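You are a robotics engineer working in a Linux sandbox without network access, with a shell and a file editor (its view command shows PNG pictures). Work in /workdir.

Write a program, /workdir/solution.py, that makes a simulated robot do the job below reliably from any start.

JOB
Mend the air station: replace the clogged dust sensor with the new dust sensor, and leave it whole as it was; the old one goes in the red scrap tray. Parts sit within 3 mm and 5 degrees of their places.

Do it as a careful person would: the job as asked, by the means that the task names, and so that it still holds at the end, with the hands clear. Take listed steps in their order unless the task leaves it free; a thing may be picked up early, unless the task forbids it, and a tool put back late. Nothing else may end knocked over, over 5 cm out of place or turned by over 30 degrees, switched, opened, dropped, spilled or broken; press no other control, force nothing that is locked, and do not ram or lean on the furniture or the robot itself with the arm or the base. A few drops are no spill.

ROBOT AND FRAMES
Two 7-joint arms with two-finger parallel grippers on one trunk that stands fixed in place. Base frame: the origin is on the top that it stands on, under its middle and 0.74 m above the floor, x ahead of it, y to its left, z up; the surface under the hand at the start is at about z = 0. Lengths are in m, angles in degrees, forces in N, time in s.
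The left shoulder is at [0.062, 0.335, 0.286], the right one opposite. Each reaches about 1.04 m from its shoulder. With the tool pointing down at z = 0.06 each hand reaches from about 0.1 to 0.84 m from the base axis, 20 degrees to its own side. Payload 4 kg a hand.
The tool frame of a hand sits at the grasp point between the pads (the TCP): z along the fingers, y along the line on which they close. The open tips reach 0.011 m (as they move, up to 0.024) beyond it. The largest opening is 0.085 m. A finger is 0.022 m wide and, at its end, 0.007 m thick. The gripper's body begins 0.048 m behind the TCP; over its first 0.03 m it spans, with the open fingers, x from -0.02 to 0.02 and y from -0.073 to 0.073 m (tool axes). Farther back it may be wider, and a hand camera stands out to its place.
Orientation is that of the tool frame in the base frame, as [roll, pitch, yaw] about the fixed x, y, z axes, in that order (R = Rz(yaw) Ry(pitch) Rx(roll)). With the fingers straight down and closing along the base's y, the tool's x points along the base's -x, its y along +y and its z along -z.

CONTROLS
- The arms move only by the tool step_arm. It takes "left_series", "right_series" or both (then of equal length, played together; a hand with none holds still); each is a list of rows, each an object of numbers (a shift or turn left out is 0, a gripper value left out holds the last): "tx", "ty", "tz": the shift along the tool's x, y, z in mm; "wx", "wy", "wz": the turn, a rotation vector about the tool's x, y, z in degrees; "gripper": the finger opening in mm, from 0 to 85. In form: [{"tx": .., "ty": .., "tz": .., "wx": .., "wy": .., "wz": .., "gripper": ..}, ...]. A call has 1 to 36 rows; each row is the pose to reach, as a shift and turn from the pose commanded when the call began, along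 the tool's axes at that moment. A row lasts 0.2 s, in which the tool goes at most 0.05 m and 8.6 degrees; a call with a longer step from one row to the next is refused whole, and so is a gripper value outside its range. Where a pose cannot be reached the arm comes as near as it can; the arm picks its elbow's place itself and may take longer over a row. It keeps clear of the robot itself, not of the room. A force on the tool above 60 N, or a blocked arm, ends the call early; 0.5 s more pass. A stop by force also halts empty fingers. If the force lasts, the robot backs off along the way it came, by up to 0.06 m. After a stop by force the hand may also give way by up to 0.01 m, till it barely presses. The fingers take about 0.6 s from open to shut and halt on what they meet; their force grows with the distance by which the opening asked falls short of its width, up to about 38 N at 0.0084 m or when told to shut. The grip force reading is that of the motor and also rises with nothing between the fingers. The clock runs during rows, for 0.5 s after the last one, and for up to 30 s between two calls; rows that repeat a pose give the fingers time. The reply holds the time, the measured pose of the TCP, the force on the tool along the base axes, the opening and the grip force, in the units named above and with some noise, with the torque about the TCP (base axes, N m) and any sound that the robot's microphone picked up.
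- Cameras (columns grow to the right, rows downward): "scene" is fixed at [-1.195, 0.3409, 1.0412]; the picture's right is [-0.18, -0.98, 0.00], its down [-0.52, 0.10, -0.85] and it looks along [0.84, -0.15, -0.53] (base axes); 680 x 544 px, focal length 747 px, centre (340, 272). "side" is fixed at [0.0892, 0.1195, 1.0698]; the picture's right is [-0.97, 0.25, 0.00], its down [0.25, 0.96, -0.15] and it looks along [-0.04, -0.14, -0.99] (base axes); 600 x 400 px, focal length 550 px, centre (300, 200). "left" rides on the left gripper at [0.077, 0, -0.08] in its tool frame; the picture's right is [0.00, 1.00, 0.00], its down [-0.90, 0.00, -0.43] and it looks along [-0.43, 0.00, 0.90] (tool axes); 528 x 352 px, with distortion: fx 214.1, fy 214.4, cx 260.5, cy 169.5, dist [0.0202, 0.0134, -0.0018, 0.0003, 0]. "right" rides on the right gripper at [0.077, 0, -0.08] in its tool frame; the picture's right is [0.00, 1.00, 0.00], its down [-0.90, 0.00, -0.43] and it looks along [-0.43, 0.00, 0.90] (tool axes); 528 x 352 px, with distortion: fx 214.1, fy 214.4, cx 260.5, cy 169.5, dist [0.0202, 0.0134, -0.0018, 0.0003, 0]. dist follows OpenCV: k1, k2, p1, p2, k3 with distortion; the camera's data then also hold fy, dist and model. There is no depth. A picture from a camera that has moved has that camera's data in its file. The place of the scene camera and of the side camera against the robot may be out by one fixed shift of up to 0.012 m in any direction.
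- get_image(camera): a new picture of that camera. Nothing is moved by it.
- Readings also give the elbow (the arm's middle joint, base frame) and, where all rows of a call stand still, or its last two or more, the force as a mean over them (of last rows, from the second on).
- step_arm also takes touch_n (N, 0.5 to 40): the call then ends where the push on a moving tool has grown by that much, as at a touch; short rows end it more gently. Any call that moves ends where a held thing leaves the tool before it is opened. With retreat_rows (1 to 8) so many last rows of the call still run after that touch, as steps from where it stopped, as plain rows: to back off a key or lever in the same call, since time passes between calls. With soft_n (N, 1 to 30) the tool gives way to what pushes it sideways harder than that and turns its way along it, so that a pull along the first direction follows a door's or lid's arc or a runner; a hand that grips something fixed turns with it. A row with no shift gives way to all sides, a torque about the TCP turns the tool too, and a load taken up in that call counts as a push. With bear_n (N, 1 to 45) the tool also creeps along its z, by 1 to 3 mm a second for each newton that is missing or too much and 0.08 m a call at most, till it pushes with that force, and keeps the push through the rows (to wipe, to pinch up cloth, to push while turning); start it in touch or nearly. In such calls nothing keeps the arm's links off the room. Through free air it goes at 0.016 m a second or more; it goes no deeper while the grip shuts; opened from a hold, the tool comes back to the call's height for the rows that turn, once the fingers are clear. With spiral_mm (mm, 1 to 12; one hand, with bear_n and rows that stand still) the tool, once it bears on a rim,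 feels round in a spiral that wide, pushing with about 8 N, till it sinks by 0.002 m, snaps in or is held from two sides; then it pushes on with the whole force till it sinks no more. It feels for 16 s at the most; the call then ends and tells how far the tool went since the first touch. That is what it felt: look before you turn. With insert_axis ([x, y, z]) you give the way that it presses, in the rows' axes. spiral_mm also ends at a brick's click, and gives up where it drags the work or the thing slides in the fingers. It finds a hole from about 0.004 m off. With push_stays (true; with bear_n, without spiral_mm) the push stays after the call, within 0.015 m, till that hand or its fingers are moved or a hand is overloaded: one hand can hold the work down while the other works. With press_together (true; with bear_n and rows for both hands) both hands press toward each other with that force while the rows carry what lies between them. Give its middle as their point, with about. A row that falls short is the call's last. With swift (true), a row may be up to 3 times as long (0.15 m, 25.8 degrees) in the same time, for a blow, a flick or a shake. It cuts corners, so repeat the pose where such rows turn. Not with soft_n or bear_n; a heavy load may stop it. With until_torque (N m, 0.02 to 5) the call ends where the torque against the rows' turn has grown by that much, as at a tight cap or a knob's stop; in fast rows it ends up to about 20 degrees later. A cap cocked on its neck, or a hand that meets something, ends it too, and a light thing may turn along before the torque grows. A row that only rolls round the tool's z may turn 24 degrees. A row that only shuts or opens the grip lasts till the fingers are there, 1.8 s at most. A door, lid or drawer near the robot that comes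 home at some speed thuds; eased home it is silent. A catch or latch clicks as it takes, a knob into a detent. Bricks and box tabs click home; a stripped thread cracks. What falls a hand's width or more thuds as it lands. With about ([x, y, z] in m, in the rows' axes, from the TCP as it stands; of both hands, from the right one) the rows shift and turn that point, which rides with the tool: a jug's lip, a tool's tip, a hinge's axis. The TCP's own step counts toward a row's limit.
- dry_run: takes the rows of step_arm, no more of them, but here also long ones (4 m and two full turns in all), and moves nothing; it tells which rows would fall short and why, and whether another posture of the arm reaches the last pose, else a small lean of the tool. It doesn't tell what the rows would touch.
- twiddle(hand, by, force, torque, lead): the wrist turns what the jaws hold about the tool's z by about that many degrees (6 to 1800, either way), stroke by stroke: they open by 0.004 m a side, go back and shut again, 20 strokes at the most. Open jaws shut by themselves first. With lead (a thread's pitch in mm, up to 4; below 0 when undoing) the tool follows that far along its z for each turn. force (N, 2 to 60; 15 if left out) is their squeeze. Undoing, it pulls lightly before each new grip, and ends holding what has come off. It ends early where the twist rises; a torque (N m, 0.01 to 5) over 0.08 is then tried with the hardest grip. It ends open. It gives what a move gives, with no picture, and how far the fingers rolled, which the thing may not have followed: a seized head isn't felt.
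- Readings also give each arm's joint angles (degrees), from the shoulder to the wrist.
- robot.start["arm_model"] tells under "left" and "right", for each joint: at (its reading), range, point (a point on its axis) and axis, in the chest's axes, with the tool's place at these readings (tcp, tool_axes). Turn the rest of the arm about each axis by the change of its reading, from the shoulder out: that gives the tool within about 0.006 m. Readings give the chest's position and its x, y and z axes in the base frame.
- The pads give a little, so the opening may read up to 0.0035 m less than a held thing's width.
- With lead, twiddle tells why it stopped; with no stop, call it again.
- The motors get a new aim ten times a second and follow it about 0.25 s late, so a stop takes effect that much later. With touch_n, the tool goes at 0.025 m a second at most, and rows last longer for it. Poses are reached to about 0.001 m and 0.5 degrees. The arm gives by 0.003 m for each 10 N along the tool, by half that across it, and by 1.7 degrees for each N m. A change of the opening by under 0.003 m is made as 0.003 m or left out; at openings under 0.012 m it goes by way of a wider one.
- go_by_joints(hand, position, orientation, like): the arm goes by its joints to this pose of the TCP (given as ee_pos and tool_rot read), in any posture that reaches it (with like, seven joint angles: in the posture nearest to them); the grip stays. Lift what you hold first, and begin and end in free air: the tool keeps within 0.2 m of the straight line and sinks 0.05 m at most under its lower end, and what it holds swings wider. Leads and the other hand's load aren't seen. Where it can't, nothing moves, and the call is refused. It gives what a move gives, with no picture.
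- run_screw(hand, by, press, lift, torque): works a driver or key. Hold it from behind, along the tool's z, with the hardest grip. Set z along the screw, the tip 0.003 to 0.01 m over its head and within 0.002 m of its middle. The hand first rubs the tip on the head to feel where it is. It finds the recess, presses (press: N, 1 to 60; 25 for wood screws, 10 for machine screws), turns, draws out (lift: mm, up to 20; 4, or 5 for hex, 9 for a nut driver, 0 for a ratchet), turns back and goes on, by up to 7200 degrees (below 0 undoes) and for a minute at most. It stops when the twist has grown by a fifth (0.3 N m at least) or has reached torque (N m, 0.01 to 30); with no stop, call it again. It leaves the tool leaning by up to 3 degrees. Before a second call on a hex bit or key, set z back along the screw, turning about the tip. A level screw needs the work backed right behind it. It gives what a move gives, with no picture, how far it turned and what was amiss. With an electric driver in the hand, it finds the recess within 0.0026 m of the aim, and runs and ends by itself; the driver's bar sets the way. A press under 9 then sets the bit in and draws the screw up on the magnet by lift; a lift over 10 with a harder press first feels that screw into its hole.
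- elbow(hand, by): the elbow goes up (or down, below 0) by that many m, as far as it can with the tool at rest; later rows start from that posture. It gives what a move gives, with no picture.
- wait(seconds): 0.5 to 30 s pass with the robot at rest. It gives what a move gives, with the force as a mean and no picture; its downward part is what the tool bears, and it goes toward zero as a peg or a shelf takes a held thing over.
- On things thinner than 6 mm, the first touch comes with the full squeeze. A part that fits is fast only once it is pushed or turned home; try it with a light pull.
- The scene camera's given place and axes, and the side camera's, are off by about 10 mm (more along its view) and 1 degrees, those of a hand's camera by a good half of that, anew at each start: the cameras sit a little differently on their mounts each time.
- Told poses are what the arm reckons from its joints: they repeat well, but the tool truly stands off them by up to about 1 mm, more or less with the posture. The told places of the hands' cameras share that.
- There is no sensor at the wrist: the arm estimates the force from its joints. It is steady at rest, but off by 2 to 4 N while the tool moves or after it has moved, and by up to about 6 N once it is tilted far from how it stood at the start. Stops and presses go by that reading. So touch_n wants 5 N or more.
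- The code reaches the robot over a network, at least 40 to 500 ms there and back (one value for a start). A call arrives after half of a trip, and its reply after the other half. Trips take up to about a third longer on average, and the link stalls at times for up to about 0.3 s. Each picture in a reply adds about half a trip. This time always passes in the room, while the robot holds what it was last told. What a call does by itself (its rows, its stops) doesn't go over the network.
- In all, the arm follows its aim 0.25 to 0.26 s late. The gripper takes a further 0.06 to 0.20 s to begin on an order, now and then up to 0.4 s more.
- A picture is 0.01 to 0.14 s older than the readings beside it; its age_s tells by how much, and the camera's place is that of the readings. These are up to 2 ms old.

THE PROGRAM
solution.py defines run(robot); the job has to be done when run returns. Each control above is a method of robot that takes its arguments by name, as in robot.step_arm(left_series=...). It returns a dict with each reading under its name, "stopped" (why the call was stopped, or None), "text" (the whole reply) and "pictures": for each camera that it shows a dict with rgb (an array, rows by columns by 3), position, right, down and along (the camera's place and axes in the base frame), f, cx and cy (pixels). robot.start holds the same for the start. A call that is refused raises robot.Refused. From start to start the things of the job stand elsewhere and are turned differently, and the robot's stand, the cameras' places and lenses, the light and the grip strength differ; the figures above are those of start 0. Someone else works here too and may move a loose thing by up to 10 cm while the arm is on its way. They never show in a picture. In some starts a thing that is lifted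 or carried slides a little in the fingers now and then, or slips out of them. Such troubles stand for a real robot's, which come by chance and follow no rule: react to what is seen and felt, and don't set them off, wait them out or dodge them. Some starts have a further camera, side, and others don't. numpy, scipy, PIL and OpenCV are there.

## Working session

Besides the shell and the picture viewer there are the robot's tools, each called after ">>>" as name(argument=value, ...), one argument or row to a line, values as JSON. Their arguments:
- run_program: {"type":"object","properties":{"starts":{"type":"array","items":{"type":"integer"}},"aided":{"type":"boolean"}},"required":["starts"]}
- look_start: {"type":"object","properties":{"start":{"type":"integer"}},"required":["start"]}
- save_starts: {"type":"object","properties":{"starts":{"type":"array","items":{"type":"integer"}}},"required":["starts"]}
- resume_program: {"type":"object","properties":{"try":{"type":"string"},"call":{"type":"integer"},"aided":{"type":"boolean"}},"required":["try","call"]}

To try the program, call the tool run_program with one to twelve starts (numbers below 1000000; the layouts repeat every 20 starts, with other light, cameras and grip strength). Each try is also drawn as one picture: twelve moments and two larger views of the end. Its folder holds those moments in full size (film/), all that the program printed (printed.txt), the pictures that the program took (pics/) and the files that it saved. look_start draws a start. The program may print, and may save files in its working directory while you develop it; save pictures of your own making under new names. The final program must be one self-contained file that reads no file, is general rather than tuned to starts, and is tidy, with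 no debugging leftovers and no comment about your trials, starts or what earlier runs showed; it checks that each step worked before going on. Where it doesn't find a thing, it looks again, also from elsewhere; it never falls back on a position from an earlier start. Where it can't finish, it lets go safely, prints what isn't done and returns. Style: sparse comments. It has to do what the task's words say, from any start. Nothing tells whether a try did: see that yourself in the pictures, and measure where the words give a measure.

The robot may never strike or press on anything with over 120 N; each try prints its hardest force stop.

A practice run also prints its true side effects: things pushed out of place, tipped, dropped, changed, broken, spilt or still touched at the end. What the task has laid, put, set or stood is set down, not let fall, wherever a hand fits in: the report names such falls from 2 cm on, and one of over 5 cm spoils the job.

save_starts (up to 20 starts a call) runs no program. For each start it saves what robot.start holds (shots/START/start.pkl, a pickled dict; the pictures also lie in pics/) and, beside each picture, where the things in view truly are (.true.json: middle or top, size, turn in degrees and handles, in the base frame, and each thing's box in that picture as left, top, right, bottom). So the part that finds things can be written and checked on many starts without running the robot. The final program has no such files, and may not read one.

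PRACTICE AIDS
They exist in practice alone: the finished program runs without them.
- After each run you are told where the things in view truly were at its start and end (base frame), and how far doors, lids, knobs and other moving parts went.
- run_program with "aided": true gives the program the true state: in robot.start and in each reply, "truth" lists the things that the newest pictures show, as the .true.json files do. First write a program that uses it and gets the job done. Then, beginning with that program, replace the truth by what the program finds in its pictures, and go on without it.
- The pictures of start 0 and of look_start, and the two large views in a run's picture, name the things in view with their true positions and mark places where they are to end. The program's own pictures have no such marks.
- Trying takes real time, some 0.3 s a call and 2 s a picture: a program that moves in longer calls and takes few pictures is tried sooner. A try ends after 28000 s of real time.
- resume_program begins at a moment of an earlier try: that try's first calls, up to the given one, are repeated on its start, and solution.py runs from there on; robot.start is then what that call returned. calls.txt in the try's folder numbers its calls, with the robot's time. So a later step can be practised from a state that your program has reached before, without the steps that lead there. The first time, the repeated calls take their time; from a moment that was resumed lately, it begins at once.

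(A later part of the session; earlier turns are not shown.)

View /tmp/m.png

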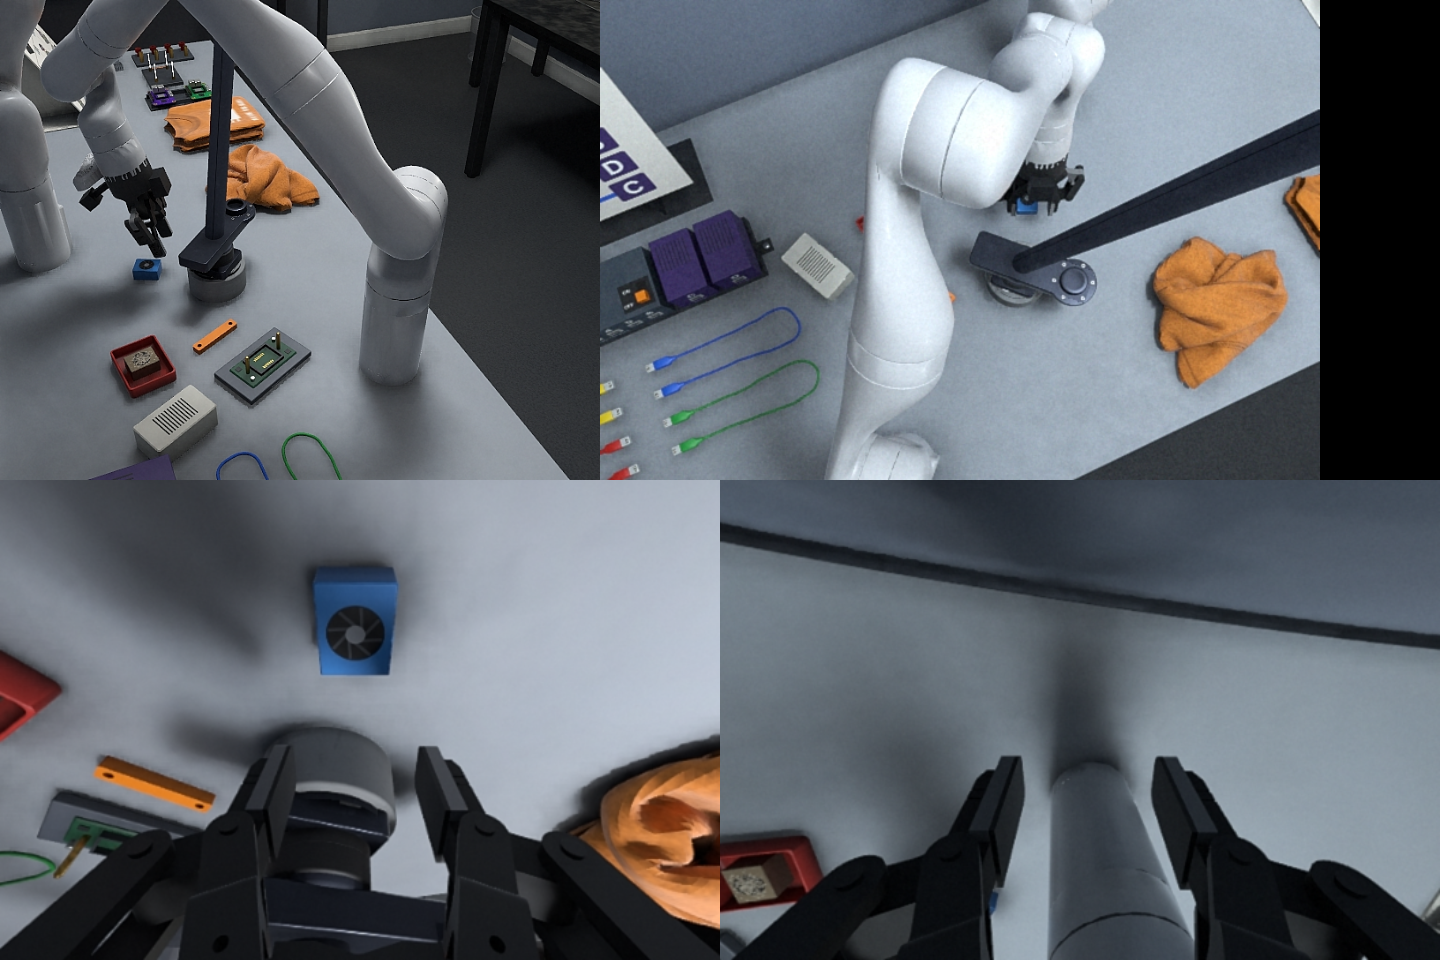

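```bash
cd /workdir && wc -l src/*.py && md5sum solution.py /tmp/final_v1.py && cat final.sh && cat src/b_plan.py
```

```text
   232 src/a_geometry.py
   410 src/b_plan.py
   283 src/c_vision.py
   365 src/c_z_eyes.py
   210 src/d_arms.py
   471 src/e_job.py
    61 src/x_dev.py
  2032 total
383c56a514d0670c12caada3a3003b24  solution.py
383c56a514d0670c12caada3a3003b24  /tmp/final_v1.py
#!/bin/sh
cd /workdir/src; cat a_geometry.py b_plan.py c_vision.py c_z_eyes.py d_arms.py e_job.py | grep -v '^ *log(' > ../solution.py; python -m py_compile ../solution.py && rm -rf ../__pycache__


# ---------------------------------------------------------------- planning

class Room:
    """What is known to stand where, and what a pose of an arm costs among it."""
    CELL, ORIGIN, CELLS = .005, np.array([-.15, -.5]), (180, 200)
    CLUTTER_HEIGHT = .1
    BEARINGS = np.array([(math.cos(a), math.sin(a)) for a in np.radians(np.arange(0, 360, 15))])

    def __init__(self, free_points):
        self.pose = {}
        self.free_points = np.array(free_points)[:, :2]
        self.bare = np.zeros(self.CELLS, bool)
        self.covered = np.zeros(self.CELLS, bool)
        self.votes = np.zeros(self.CELLS)
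        self.to_bulky = np.ones(self.CELLS)
        self.to_unknown = np.zeros(self.CELLS)
        self.visited = [(.25, 0.)]
        self.balked = {hand: [] for hand in HANDS}

    def cell_points(self):
        cells = np.stack(np.indices(self.CELLS), -1) * self.CELL + self.ORIGIN
        return np.dstack([cells, np.zeros(self.CELLS)])

    def note_table(self, bare, covered):
        """Bulky is what no view shows bare; fit to put things on is what most views show bare all round."""
        self.votes += np.where(cv2.dilate(covered.astype(np.uint8), np.ones((3, 3))), -1, bare)
        self.bare |= bare
        self.covered |= covered
        for name, pose in self.pose.items():
            self.covered &= box_distance(self.cell_points(), pose, SIZE[name] + [0, 0, .1]) > .012
        disc = cv2.getStructuringElement(cv2.MORPH_ELLIPSE, (7, 7))
        bulky = cv2.morphologyEx((self.covered & ~self.bare).astype(np.uint8), cv2.MORPH_OPEN, disc)
        self.to_bulky = distance_transform_edt(bulky == 0) * self.CELL
        self.to_unknown = distance_transform_edt(self.votes > 0) * self.CELL

    def lookup(self, grid, points):
        index = np.rint((points[..., :2] - self.ORIGIN) / self.CELL).astype(int)
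        return grid[np.clip(index[..., 0], 0, self.CELLS[0] - 1), np.clip(index[..., 1], 0, self.CELLS[1] - 1)]

    def solids(self, without=()):
        return [s for name, pose in self.pose.items() if name not in without for s in solids_of(name, pose)]

    def bounds(self):
        """How far open air reaches in each bearing: round the shoulders, the work and where the arms stood."""
        groups = ((np.array(list(SHOULDER.values())), .075), (np.array(self.visited + [(-.1, 0)]), .16),
                  (self.free_points, .04))
        return np.max([(points[:, :2] @ self.BEARINGS.T).max(0) + margin for points, margin in groups], 0)

    def cost(self, hand, tools, shape, solids, other_arm=None):
        tools = np.asarray(tools)
        joints, elbows, reach = posture(hand, tools)
        cost = overshoot(-reach, -.29, -.254) + overshoot(reach, .68, .725)
        cost += overshoot(-joints[:, 1], -14, 30)
        for joint, easy, limit in ((1, 100, 120), (4, 60, 130), (5, 100, 113), (6, 95, 155)):
            cost += overshoot(np.abs(joints[:, joint]), easy, limit)
        for pose in self.balked[hand]:
            cost += 30 * np.exp(-(((tools - pose)[:, :3] / [.6, .6, .6, .04]) ** 2).sum((1, 2)))
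        ok = np.flatnonzero(cost < 5 * BARRED)
        if not len(ok):
            return cost
        centres, radii, wanted = arm_spheres(hand, tools[ok], shape, elbows[ok])
        gap = trunk_distance(hand, centres) - radii
        own = np.linalg.norm(centres[:, :len(shape), :2] - SHOULDER[hand][:2], axis=-1) - .055 - shape[:, 3]
        extra = crowding(gap, np.maximum(wanted, .012)) + crowding(gap[:, -6:], .11) + crowding(own, .02)
        height = centres[..., 2] - radii
        gap = np.where(radii > .007, height, height * wanted / .0012)
        for pose, size in solids:
            low = height < pose[2, 3] + np.abs(pose[2, :3]) @ size / 2 + .03
            gap[low] = np.minimum(gap[low], box_distance(centres[low], pose, size) - (radii + 0 * gap)[low])
        extra += crowding(gap, wanted)
        clutter = np.maximum(self.lookup(self.to_bulky, centres) - radii, height - self.CLUTTER_HEIGHT)
        extra += np.minimum(5 * np.clip(1 - clutter / .025, 0, None).max(1) ** 2, 30)
        beyond = ((centres[..., :2] @ self.BEARINGS.T - self.bounds()).max(-1) + radii).max(1)
        extra += np.minimum((np.clip(beyond, 0, None) / .018) ** 2, 30 + 100 * beyond.clip(0))
        if other_arm is not None:
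            extra += crowding(arms_gap(centres, radii, *other_arm), .03)
        cost[ok] += extra
        return cost


def arms_gap(centres, radii, other_centres, other_radii):
    """Clearance of each of an arm's spheres from the nearest sphere of the other arm."""
    flat = centres.reshape(-1, 3)
    squares = (flat ** 2).sum(1)[:, None] + (other_centres ** 2).sum(1) - 2 * flat @ other_centres.T
    return (np.sqrt(np.maximum(squares, 0)) - other_radii).min(1).reshape(centres.shape[:-1]) - radii


def state_of(tool, hand=None):
    """Place, heading and lean (about the heading's axes) of a tool; for a hand, the heading its wrist is wound to."""
    axis = np.cross([0, 0, -1], tool[:3, 2])
    lean = axis / max(np.linalg.norm(axis), 1e-9) * math.acos(np.clip(-tool[2, 2], -1, 1))
    heading = yaw_of(motion(np.r_[0, 0, 0, -lean]) @ tool)
    if hand:
        out = tool[:3, 3] - WRIST * tool[:3, 2] - SHOULDER[hand]
        swing = math.degrees(math.atan2(out[1], out[0]))
        heading = swing + wrap(heading - swing)
    return np.r_[tool[:3, 3], math.radians(heading), lean @ frame(yaw=heading)[:3, :2]]


def tools_of(states):
    zero = np.zeros(len(states))
    turn = Rotation.from_rotvec(np.c_[zero, zero, states[:, 3]]) * Rotation.from_rotvec(np.c_[states[:, 4:], zero])
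    tools = np.tile(np.eye(4), (len(states), 1, 1))
    tools[:, :3, :3] = turn.as_matrix() * [1, -1, -1]
    tools[:, :3, 3] = states[:, :3]
    return tools


def between(a, b, step):
    """Tool poses after state a up to state b."""
    angle = math.degrees(abs(b[3] - a[3]) + np.linalg.norm(b[4:] - a[4:]))
    count = max(1, math.ceil(max(np.linalg.norm(b[:3] - a[:3]) / step, angle / 7)))
    return list(tools_of(a + np.arange(1, count + 1)[:, None] / count * (b - a)))


def line(start, goal, step):
    a, b = state_of(start), state_of(goal)
    b[3] = a[3] + wrap(b[3] - a[3], 2 * math.pi)
    return between(a, b, step)


def scattered(first, last, lowest, count, width):
    """Random states round the straight way from first to last."""
    dice = np.random.default_rng(0)
    states = first + dice.uniform(-.1, 1.1, (count, 6)) * (last - first)
    states += dice.normal(size=(count, 6)) * [.1, .1, .06, .5, .2, .2] * dice.uniform(.2, width, (count, 1))
    states[:, 2] = lowest + np.abs(states[:, 2] - lowest)
    return states


def explore(first, last, targets, barred):
    """Tool poses that lead from first to last, found by growing a tree from each end, or None."""
    def grow(tree, target):
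        gaps = np.array([state for state, _ in tree]) - state_of(target)
        gaps[:, 3] = wrap(gaps[:, 3], 2 * math.pi)
        path = tree[np.linalg.norm(gaps * STATE_SCALE, axis=1).argmin()][1]
        tools = line(path[-1], target, .02)
        free = np.argmax(np.r_[barred(tools), True])
        if free:
            reached = tools[-1 if free == len(tools) else 2 * free // 3]
            tree.append((state_of(reached), path + [reached]))
        return free == len(tools)

    trees = [[(state_of(end), [end])] for end in (first, last)]
    for i, target in enumerate(targets):
        grow(trees[i % 2], target)
        if grow(trees[1 - i % 2], trees[i % 2][-1][1][-1]):
            path, way = trees[0][-1][1] + trees[1][-1][1][-2::-1], []
            while len(path) > 1:
                shortcuts = (k for k in range(len(path) - 1, 1, -1) if not barred(line(path[0], path[k], .02)).any())
                skip = next(shortcuts, 1)
                way, path = way + [line(path[0], path[skip], .02)], path[skip:]
            return way
    return None


def route(room, hand, start, goal, shape, solids, other_arm, lowest, laden=False):
    """Rows for the cheapest way found from start to goal, or None; a load is kept low in case it slips."""
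    def cost(tools):
        return room.cost(hand, tools, shape, solids, other_arm)

    def legs(*states):
        return [between(p, q, .02) for p, q in zip(states, states[1:]) if np.abs(q - p).max() > 1e-6]

    def length(*states):
        return np.linalg.norm(np.diff(states, axis=0) * STATE_SCALE, axis=1).sum() + 60 * laden * np.max(states, 0)[2]

    def rated(*states):
        return cost(sum(legs(*states), [start, goal])).max() + length(*states), legs(*states)

    def up_to(state, height):
        return np.r_[state[:2], max(state[2], height), state[3:]]

    a, b = state_of(start, hand), state_of(goal, hand)
    first, last = up_to(a, lowest), up_to(b, lowest)
    ends = cost(sum(legs(a, first) + legs(last, b), [start, goal])).max()
    ways = [rated(a, up_to(a, lowest + rise), up_to(b, lowest + rise), b) for rise in (0, .015, .03, .05, .08, .12)]
    score, way = min(ways, key=lambda entry: entry[0])
    if score > ends + length(a, first, last, b) + 1.5:
        vias = scattered(first, last, lowest, 900, 1.3)
        rank = np.maximum(cost(tools_of(vias)), ends) + [length(a, first, via, last, b) for via in vias]
        for i in np.argsort(rank)[:120]:
            if rank[i] < min(score - .5, ends + 20):
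                score, way = min((score, way), rated(a, first, vias[i], last, b), key=lambda entry: entry[0])
    for allowance in (4, 15):
        if ends < BARRED and score > ends + length(a, first, last, b) + allowance + 8:
            targets = tools_of(scattered(first, last, lowest, 400, 2))
            found = explore(*tools_of(np.array([first, last])), targets, lambda tools: cost(tools) > ends + allowance)
            if found:
                score, way = ends + allowance, legs(a, first) + found + legs(last, b)
    if score > max(BARRED, cost([start, goal]).max() + 10):
        return None
    return [pose for leg in way for pose in leg + leg[-1:]] or [goal]


class Grasp:
    """A hand, its pose in the thing's frame, and the width between the pads."""

    def __init__(self, hand, name, tool, width, cost=0.):
        self.hand, self.name, self.tool, self.width, self.cost = hand, name, tool, width, cost
        self.approach = min(width + .016, .085)
        self.release = width + .010


def top_grasp(size, tip_height, heading, lean, along=0.):
    """The tool's pose in the frame of a level box, with the lowest corner of the tips at tip_height."""
    width = size[1 if heading % 180 == 0 else 0]
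    tool = pointing_down(heading, lean)
    pad = place(tool, np.array([[0, 0, tip_depth(width) - .007]]))[0]
    return frame(along - pad[0], -pad[1], tip_height - size[2] / 2 - lowest_tip(tool, width)) @ tool, width


def view_poses(tool, target):
    """Poses turned like tool from which the hand's camera looks down on target, with their costs."""
    heading = np.r_[tool[:2, 0] / np.linalg.norm(tool[:2, 0]), 0]
    camera = place(tool, np.array([[.077, 0, -.08]]))[0]
    lean = math.degrees(math.asin(-tool[2, 0]))
    poses, costs = [], []
    for rise, slant in itertools.product((.05, .07, .10, .14), (4, 11, 18, 25)):
        drop = camera[2] + rise - target[2]
        wanted = target + heading * drop * math.tan(math.radians(lean + slant))
        poses.append(frame(*(wanted - camera)[:2], rise) @ tool)
        costs.append(12 * (rise - .05) + ((slant - 9) / 14) ** 2)
    return np.array(poses), np.array(costs)


def station_cost(room, hand, name, tools, poses, opening, looking=True):
    """What it costs to come down to these tool poses, with a look at the thing's poses from above."""
    shape, solids = hand_spheres(opening), room.solids(without=[name])
    tools = np.array(tools)
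    cost = np.max([room.cost(hand, backed(tools, z), shape, solids) for z in (0, .02, .05)], 0)
    for i in np.flatnonzero(cost < BARRED) if looking else ():
        views, effort = view_poses(tools[i], poses[i][:3, 3])
        cost[i] += .5 * (room.cost(hand, views, shape, solids) + effort).min()
    return cost


def grasps(room, name, crosswise):
    """The ways to take a thing from above, however it lies, cheapest first."""
    pose = room.pose[name]
    turn = levelled(pose)
    size = np.abs(turn[:3, :3].T) @ SIZE[name]
    tip_height = max(TIP_HEIGHT[name], size[2] - .026)
    leans, shifts = range(-24, 25, 8) if name == "bar" else range(-32, 33, 8), [(0, 0)]
    if tilt_of(pose) > 3:
        leans, shifts = range(-50, 51, 10), [(0, 0), (0, .005)] + [(s * .022, .002) for s in (-1, 1) if size[0] > .07]
    options = []
    for heading, lean, (along, higher) in itertools.product(range(0, 360, 90 if crosswise else 180), leans, shifts):
        tool, width = top_grasp(size, tip_height + higher, heading, lean, along * (heading % 180 == 0))
        tool = pose @ turn @ tool
        sunk = max(.0016 - lowest_tip(tool, width), .0016 - lowest_tip(tool, width + .016), 0)
        slant, roll = 180 - tilt_of(tool), math.degrees(math.asin(tool[2, 1]))
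        if width < .06 and slant < 55 and sunk < size[2] / 2:
            cost = (slant / 14) ** 2 + (roll / 14) ** 2 + (along / .02) ** 2 + (higher + sunk) / .005
            cost += 15 * (name == "hood" and width < SIZE[name][1] - .001)
            options.append((np.linalg.inv(pose) @ backed(tool, sunk), width, cost))
    found = [Grasp(hand, name, *option) for hand in HANDS for option in options]
    for grasp in found:
        grasp.cost += station_cost(room, grasp.hand, name, [pose @ grasp.tool], [pose], grasp.approach)[0]
    return sorted((g for g in found if g.cost < BARRED), key=lambda g: g.cost)


def drags(room, name):
    """A shift that takes a thing into the open, and the ways to set the shut fingers on it, cheapest first."""
    pose, solids = room.pose[name], room.solids([name])
    outline = place(pose, load_spheres(name, np.eye(4))[:, :3])

    def space(points):
        gaps = [box_distance(points, *solid) for solid in solids] + [room.lookup(room.to_bulky, points)]
        return np.minimum(np.min(gaps + [trunk_distance(hand, points) / 2 for hand in HANDS], 0), .03).mean()

    shifts = np.c_[.025 * room.BEARINGS, np.zeros(len(room.BEARINGS))]
    shift = max(shifts, key=lambda way: space(outline + way) + space(outline + way / 3))
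    found = []
    for hand, heading, lean in itertools.product(HANDS, range(0, 360, 45), (0, -15, 15, -30, 30)):
        tool = pointing_down(yaw_of(pose @ levelled(pose)) + heading, lean)
        tip = place(tool, np.array([[math.copysign(.011, lean) * bool(lean), 0, tip_depth(0)]]))[0]
        tool = frame(*(pose[:3, 3] + [0, 0, half_height(name, pose)] - tip)) @ tool
        cost = station_cost(room, hand, name, [tool, frame(*shift) @ tool], [pose] * 2, 0).max() + (lean / 10) ** 2
        found.append(Grasp(hand, name, np.linalg.inv(pose) @ tool, 0, cost))
        found[-1].approach = 0
    return shift, sorted((g for g in found if g.cost < BARRED), key=lambda g: g.cost)


def best_goal(room, grasp, goals):
    """The cheapest of the goal poses for a thing in this grasp, as (cost, goal)."""
    goals = np.array(goals)
    cost = station_cost(room, grasp.hand, grasp.name, goals @ grasp.tool, goals, grasp.release)
    cost += [np.linalg.norm(offset(room.pose[grasp.name], goal)[3:]) / 5 for goal in goals]
    return cost.min(), goals[cost.argmin()]


def ways_down(grasp, pose):
    """Attitudes in which to let a thing go, with costs: on a face, or on an edge from which it tips there."""
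    name, ways = grasp.name, []
    for k, sense in itertools.product(range(3), (-1, 1)):
        level = np.eye(4)
        level[:3, :3] = Rotation.align_vectors([[0, 0, 1]], [sense * pose[:3, k]])[0].as_matrix() @ pose[:3, :3]
        axis = np.cross((level @ grasp.tool)[:3, 2], [0, 0, -1]) + 1e-9
        axis = np.r_[0, 0, 0, axis / np.linalg.norm(axis)]
        for short in (0, 15, 30, 42) if quarter_turns(name, level) < quarter_turns(name, pose) else (0,):
            lie, further = (motion(axis * math.radians(angle)) @ level for angle in (short, short + 9 * (short > 0)))
            slant = 180 - tilt_of(lie @ grasp.tool)
            height = max(half_height(name, lie), .0015 - lowest_tip(lie @ grasp.tool, grasp.approach))
            if resting_axis(name, further) == k and slant < 62 and height < half_height(name, lie) + .01:
                cost = 25 * quarter_turns(name, level) + short / 12 + max(slant - 30, 0) / 4
                ways.append((cost + np.linalg.norm(offset(pose, level)[3:]), raised(lie, height)))
    return sorted(ways, key=lambda way: way[0])


def parking_spots(room, name, lie):
    """Poses on bare table for a thing, roomiest and nearest to the station first, with their costs."""
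    grid = np.array(list(itertools.product(np.arange(.10, .52, .02), np.arange(-.30, .31, .02), (0, -40, 40, 90, -90))))
    grid = grid[room.lookup(room.to_unknown, grid) > .015]
    spots = np.array([frame(x, y, 0, yaw) for x, y, yaw in grid]).reshape(-1, 4, 4) @ lie
    points = place(spots, load_spheres(name, np.eye(4))[:, :3])
    cost = crowding(room.lookup(room.to_unknown, points), .03) + crowding(trunk_distance("left", points), .09)
    for shoulder in SHOULDER.values():
        cost += crowding(np.linalg.norm(points[..., :2] - shoulder[:2], axis=-1) - .06, .22)
    for other, pose in room.pose.items():
        if other != name:
            cost += crowding(box_distance(points, pose, SIZE[other]), .075 if "hood" in (name, other) else .05)
    cost += 5 * np.linalg.norm(grid[:, :2] - room.pose["base"][:2, 3], axis=1) + np.abs(grid[:, 2]) / 200
    order = [i for i in np.argsort(cost)[:400] if cost[i] < BARRED]
    return spots[order], cost[order]


def best_spot(room, grasp):
    """The cheapest place on the table for a thing in this grasp, as (cost, pose)."""
    best = (np.inf, None)
    for effort, lie in ways_down(grasp, room.pose[grasp.name])[:3]:
        spots, cost = parking_spots(room, grasp.name, lie) if effort < best[0] else ((), ())
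        if len(spots):
            where = room, grasp.hand, grasp.name
            cost = cost + effort + 2 * station_cost(*where, spots @ grasp.tool, spots, grasp.approach, False)
            few = np.argsort(cost)[:12]
            cost = cost[few] + station_cost(*where, spots[few] @ grasp.tool, spots[few], grasp.approach)
            best = min(best, (cost.min(), spots[few[cost.argmin()]]), key=lambda option: option[0])
    return best


def hold_approach(tools):
    """Stages of the holding hand: coming in along its fingers, just over the ledge, and on it."""
    return [raised(tools, .006) @ frame(z=-back) for back in (.075, .03, .015, 0)] + [tools]


def hold_downs():
    """Ways to press on the base plate's ledge, in its frame, as (tool, opening, point pressed on, cost)."""
    options, leans = [], (18, 28, 38, 48)
    for end, x, lean, side in itertools.product((-1, 1), (.042, .052), leans, (-1, 1)):
        tool = pointing_down(90 - 90 * end * side, side * lean)
        edge = place(tool, np.array([[side * .011, 0, tip_depth(.068)]]))[0]
        options.append((frame(*(np.array([end * x, 0, .006]) - edge)) @ tool, .068, np.array([end * x, 0]), 0.))
    quarter = ((.061, .035), (.0595, .0335), (.058, .032), (.0595, .018), (.045, .0345))
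    ledge = np.array([(x * sx, y * sy, .006) for x, y in quarter for sx in (-1, 1) for sy in (-1, 1)])
    inside = (SIZE["base"][:2] / 2 - np.abs(ledge[:, :2])).min(1)
    shape = hand_spheres(0)
    tips = np.array([(x, y, tip_depth(0)) for x in (-.011, .011) for y in (-.007, .007)])
    for bearing, lean, roll in itertools.product(range(0, 360, 15), leans, (0, 90, 180, 270)):
        tool = pointing_down(bearing, lean) @ frame(yaw=roll)
        turned = place(tool, tips)
        for corner in turned[turned[:, 2] < turned[:, 2].min() + 1e-4]:
            tools = np.array([frame(*(point - corner)) @ tool for point in ledge])
            centres = place(np.array(hold_approach(tools)[1:]), shape[:, :3])
            gap = (box_distance(centres, frame(z=SEAT["hood"]), SIZE["hood"]) - shape[:, 3]).min((0, 2))
            options += [(tools[i], 0., ledge[i, :2], .5 + ((.009 - min(gap[i], inside[i])) / .004) ** 2)
                        for i in np.flatnonzero(gap > .004)]
    return options


def plan_opening(room):
    """Pairs of a grasp on the hood and a hold on the base by the other hand, cheapest first."""
    base, hood = room.pose["base"], room.pose["hood"]
    holds, plans = hold_downs(), []
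    for holder in HANDS:
        pulls = []
        for heading, lean, along in itertools.product((0, 180), range(-30, 31, 10), (0, -.012, .012, -.024, .024)):
            tool, width = top_grasp(SIZE["hood"], TIP_HEIGHT["hood"], heading, lean, along)
            grasp = Grasp(OTHER[holder], "hood", tool, width, (lean / 22) ** 2 + (along / .022) ** 2)
            grasp.cost += station_cost(room, grasp.hand, "hood", [hood @ tool], [hood], grasp.approach, False)[0]
            if grasp.cost < BARRED:
                pulls.append((grasp, (np.linalg.inv(base) @ hood @ frame(along))[:2, 3]))
        for opening in {h[1] for h in holds}:
            chosen = [h for h in holds if h[1] == opening]
            tools, points = base @ np.array([h[0] for h in chosen]), np.array([h[2] for h in chosen])
            shape = hand_spheres(opening)
            stages = hold_approach(tools)
            cost = np.max([room.cost(holder, stage, shape, room.solids(["base"])) for stage in stages[::2]], 0)
            cost += (np.degrees(np.arccos(-tools[:, 2, 2])) / 40) ** 2 + [h[3] for h in chosen]
            keep = [i for i in np.argsort(cost)[:400] if cost[i] < BARRED]
            if not keep:
                continue
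            homeward = stages[0][keep].copy()
            homeward[:, :2, 3] += .3 * (SHOULDER[holder][:2] + [.3, 0] - homeward[:, :2, 3])
            tools = np.concatenate([stage[keep] for stage in stages[::2]] + [homeward])
            centres, radii, _ = arm_spheres(holder, tools, shape, posture(holder, tools)[1])
            for grasp, middle in pulls:
                pulling = np.array([hood @ grasp.tool, raised(hood @ grasp.tool, .02)])
                theirs, their_radii, _ = arm_spheres(grasp.hand, pulling, hand_spheres(grasp.width + .006),
                                                     posture(grasp.hand, pulling)[1])
                big, their_big = radii > .006, their_radii > .006
                gap = arms_gap(centres[:, big], radii[big], theirs[:, their_big].reshape(-1, 3),
                               np.tile(their_radii[their_big], 2))
                tight = crowding(gap, np.where(radii[big] > .04, .03, .016)).reshape(4, -1)
                lever = np.linalg.norm(points[keep] - middle, axis=1)
                total = grasp.cost + cost[keep] + 2 * tight[:3].max(0) + np.minimum(tight[3], 4) + (lever / .05) ** 2
                plans += [(total[i], grasp, chosen[keep[i]]) for i in np.argsort(total)[:2] if total[i] < BARRED]
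    return sorted(plans, key=lambda plan: plan[0])
```

```bash
cd /workdir && cat src/d_arms.py
```

```text
# ---------------------------------------------------------------- moving

class Trouble(Exception):
    """A step did not go as planned; the job takes stock and goes on from there."""


class Slipped(Trouble):
    """The held thing has left the fingers."""


class NoWay(Trouble):
    """No free way was found, and the hand has not moved."""


class Stuck(Trouble):
    """There is nothing left to try."""


class Load:
    """A thing in a hand, with its pose in the tool frame."""

    def __init__(self, grasp, destination):
        self.hand, self.name, self.width = grasp.hand, grasp.name, grasp.width
        self.pose = np.linalg.inv(grasp.tool)
        self.destinations = [destination] * 2

    def grasp(self):
        return Grasp(self.hand, self.name, np.linalg.inv(self.pose), self.width)


class Arms:
    def __init__(self, robot, room):
        self.robot, self.room, self.readings = robot, room, dict(robot.start)
        self.load = None
        self.latched = True

    def call(self, control, **arguments):
        try:
            reply = getattr(self.robot, control)(**arguments)
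        except self.robot.Refused as refusal:
            raise Trouble(f"{control} was refused: {refusal}") from refusal
        self.readings.update({key: value for key, value in reply.items() if key.startswith(HANDS)})
        for sound in re.findall("pop|snap", str(reply.get("heard"))):
            self.latched = sound == "snap"
        return reply

    def tool(self, hand):
        pose = frame(*self.readings[hand + "_ee_pos"])
        pose[:3, :3] = Rotation.from_euler("xyz", self.readings[hand + "_tool_rot"], degrees=True).as_matrix()
        return pose

    def opening(self, hand):
        return float(np.clip(self.readings[hand + "_opening"], 0, .085))

    def tip_height(self, hand):
        return lowest_tip(self.tool(hand), self.opening(hand))

    def lift_force(self, hand):
        return self.readings[hand + "_wrist_force"][2]

    def holds(self, hand):
        return self.load is not None and self.load.hand == hand

    def load_bottom(self):
        pose = self.tool(self.load.hand) @ self.load.pose
        return pose[2, 3] - half_height(self.load.name, pose)

    def shape(self, hand):
        shape = hand_spheres(self.opening(hand))
        return np.r_[shape, load_spheres(self.load.name, self.load.pose)] if self.holds(hand) else shape

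    def spheres(self, hand):
        elbow = np.array([self.readings[hand + "_elbow"]])
        centres, radii, _ = arm_spheres(hand, self.tool(hand)[None], self.shape(hand), elbow)
        return centres[0], radii

    def solids(self):
        return self.room.solids([self.load.name] if self.load else [])

    def fingers(self, hand, opening):
        self.call("step_arm", **{hand + "_series": [{"gripper": 1000 * opening}]})

    def follow(self, hand, poses, **guard):
        """Play the poses as rows; tell whether a stop cut them short."""
        while poses:
            start, rows = self.tool(hand), []
            for pose in poses[:36]:
                step = offset(start, pose)
                if np.linalg.norm(step[3:]) > 2.6:
                    break
                values = np.r_[1000 * step[:3], np.degrees(step[3:])]
                rows.append(dict(zip(("tx", "ty", "tz", "wx", "wy", "wz"), values.tolist())))
            stopped = self.call("step_arm", **{hand + "_series": rows}, **guard)["stopped"]
            if self.holds(hand):
                self.room.pose[self.load.name] = self.tool(hand) @ self.load.pose
                if self.opening(hand) < self.load.width - .005:
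                    raise Slipped(f"the {LABEL[self.load.name]} left the fingers")
            if stopped:
                return True
            poses = poses[len(rows):]
        return False

    def straight(self, hand, goal, step=.012):
        """A free move that has to arrive; a hand that was pressing needs a second go."""
        for _ in range(3):
            stopped = self.follow(hand, line(self.tool(hand), goal, step))
            if np.linalg.norm(offset(goal, self.tool(hand))[:3]) < .002 or stopped and abs(self.lift_force(hand)) > 15:
                break
        self.check_arrival(hand, goal)

    def shift_up(self, hand, height, step=.001):
        """Change the commanded height, whether or not the hand can follow."""
        self.follow(hand, line(self.tool(hand), raised(self.tool(hand), height), step))

    def arrived(self, hand, goal):
        miss = offset(goal, self.tool(hand))
        return np.linalg.norm(miss[:3]) < .005 and np.linalg.norm(miss[3:]) < .05

    def check_arrival(self, hand, goal):
        if not self.arrived(hand, goal):
            raise Trouble(f"the {hand} hand did not get where it was sent")

    def rise(self, hand, height, step=.01):
        self.straight(hand, raised(self.tool(hand), height), step)

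    def feel(self, hand, goal, step, force=7):
        """Move until the hand touches something; tell whether it did."""
        return self.follow(hand, line(self.tool(hand), goal, step), touch_n=force)

    def go(self, hand, goal, lowest=.10):
        """Travel to goal, clear of the things, the trunk and the other arm."""
        if self.holds(hand):
            lowest = self.tool(hand)[2, 3] - self.load_bottom() + OVER_TABLE - .002
        for clearance in (.03, .08, .16):
            self.make_room(hand, line(self.tool(hand), goal, .04), clearance)
            way = route(self.room, hand, self.tool(hand), goal, self.shape(hand), self.solids(),
                        self.spheres(OTHER[hand]), lowest, self.holds(hand))
            if way:
                break
        else:
            raise NoWay(f"no free way for the {hand} hand")
        self.travel(hand, way)

    def swing(self, hand, goal):
        """A short move by the joints, which also sets the elbow straight up; tell whether it was made."""
        joints = posture(hand, goal[None])[0][0]
        try:
            self.call("go_by_joints", hand=hand, position=goal[:3, 3].tolist(), like=joints.tolist(),
                      orientation=Rotation.from_matrix(goal[:3, :3]).as_euler("xyz", degrees=True).tolist())
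        except Trouble:
            return False
        return True

    def elbow_astray(self, hand):
        return np.linalg.norm(posture(hand, self.tool(hand)[None])[1][0] - self.readings[hand + "_elbow"])

    def travel(self, hand, way):
        """Follow a route in stretches, raising the elbow again where the arm lets it wander.

        Where the upper arm stands upright, rows would wind the shoulder, so an empty hand goes by the joints.
        """
        empty = not self.holds(hand)
        leans = posture(hand, np.array(way))[0][:, 1]
        upright = [empty and lean < 12 and pose[2, 3] > .09 for lean, pose in zip(leans, way)]
        done = 0
        while done < len(way):
            start, end = self.tool(hand), done + 1
            while (end < min(len(way), done + (5 if upright[done] else 14)) and upright[end] == upright[done]
                   and np.linalg.norm(offset(start, way[end])[3:]) < .6):
                end += 1
            pose = way[end - 1]
            stopped = not (upright[done] and self.swing(hand, pose)) and self.follow(hand, way[done:end])
            if not stopped and (self.elbow_astray(hand) > .055 or not self.arrived(hand, pose)):
                if not (empty and pose[2, 3] > .09 and self.swing(hand, pose)):
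                    self.call("elbow", hand=hand, by=.2)
                    stopped = not self.arrived(hand, pose) and self.follow(hand, line(self.tool(hand), pose, .02))
                log("   elbow", hand, empty, round(self.elbow_astray(hand), 3))
            if stopped or not self.arrived(hand, pose):
                self.room.balked[hand].append(self.tool(hand))
                self.follow(hand, line(self.tool(hand), start, .02))
                self.call("elbow", hand=hand, by=.2)
                raise Trouble(f"the {hand} hand was held up on its way")
            done = end

    def make_room(self, hand, poses, clearance):
        """Park the other arm if it stands within clearance of this hand's poses."""
        idle, poses = OTHER[hand], np.array(poses)
        centres, radii, _ = arm_spheres(hand, poses, hand_spheres(.085), posture(hand, poses)[1])
        swept = centres[:, radii > .015].reshape(-1, 3), np.tile(radii[radii > .015], len(poses))
        now = arms_gap(*self.spheres(idle), *swept).min()
        if now > clearance or self.holds(idle):
            return
        spots = np.array([frame(*(SHOULDER[idle][:2] + radius * bearing), z)
                          @ pointing_down(math.degrees(math.atan2(bearing[1], bearing[0])) + turn)
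                          for bearing in self.room.BEARINGS for radius in (.25, .29, .33, .38) for z in (.18, .25, .34)
                          for turn in (-50, 0, 50)])
        shape, busy = self.shape(idle), self.spheres(hand)
        cost = self.room.cost(idle, spots, shape, [], busy)
        spots, cost = spots[cost < BARRED], cost[cost < BARRED]
        centres, radii, _ = arm_spheres(idle, spots, shape, posture(idle, spots)[1])
        gap = arms_gap(centres[:, radii > .015], radii[radii > .015], *swept).min(1)
        cost += 12 * np.clip(1 - gap / .16, 0, None) ** 2 + 4 * (spots[:, 0, 3] < .04)
        cost += 2 * np.linalg.norm(spots[:, :3, 3] - self.tool(idle)[:3, 3], axis=1)
        for i in [i for i in np.argsort(cost) if gap[i] > now + .01][:5]:
            way = route(self.room, idle, self.tool(idle), spots[i], shape, self.solids(), busy, .14)
            if way:
                self.travel(idle, way)
                return
```

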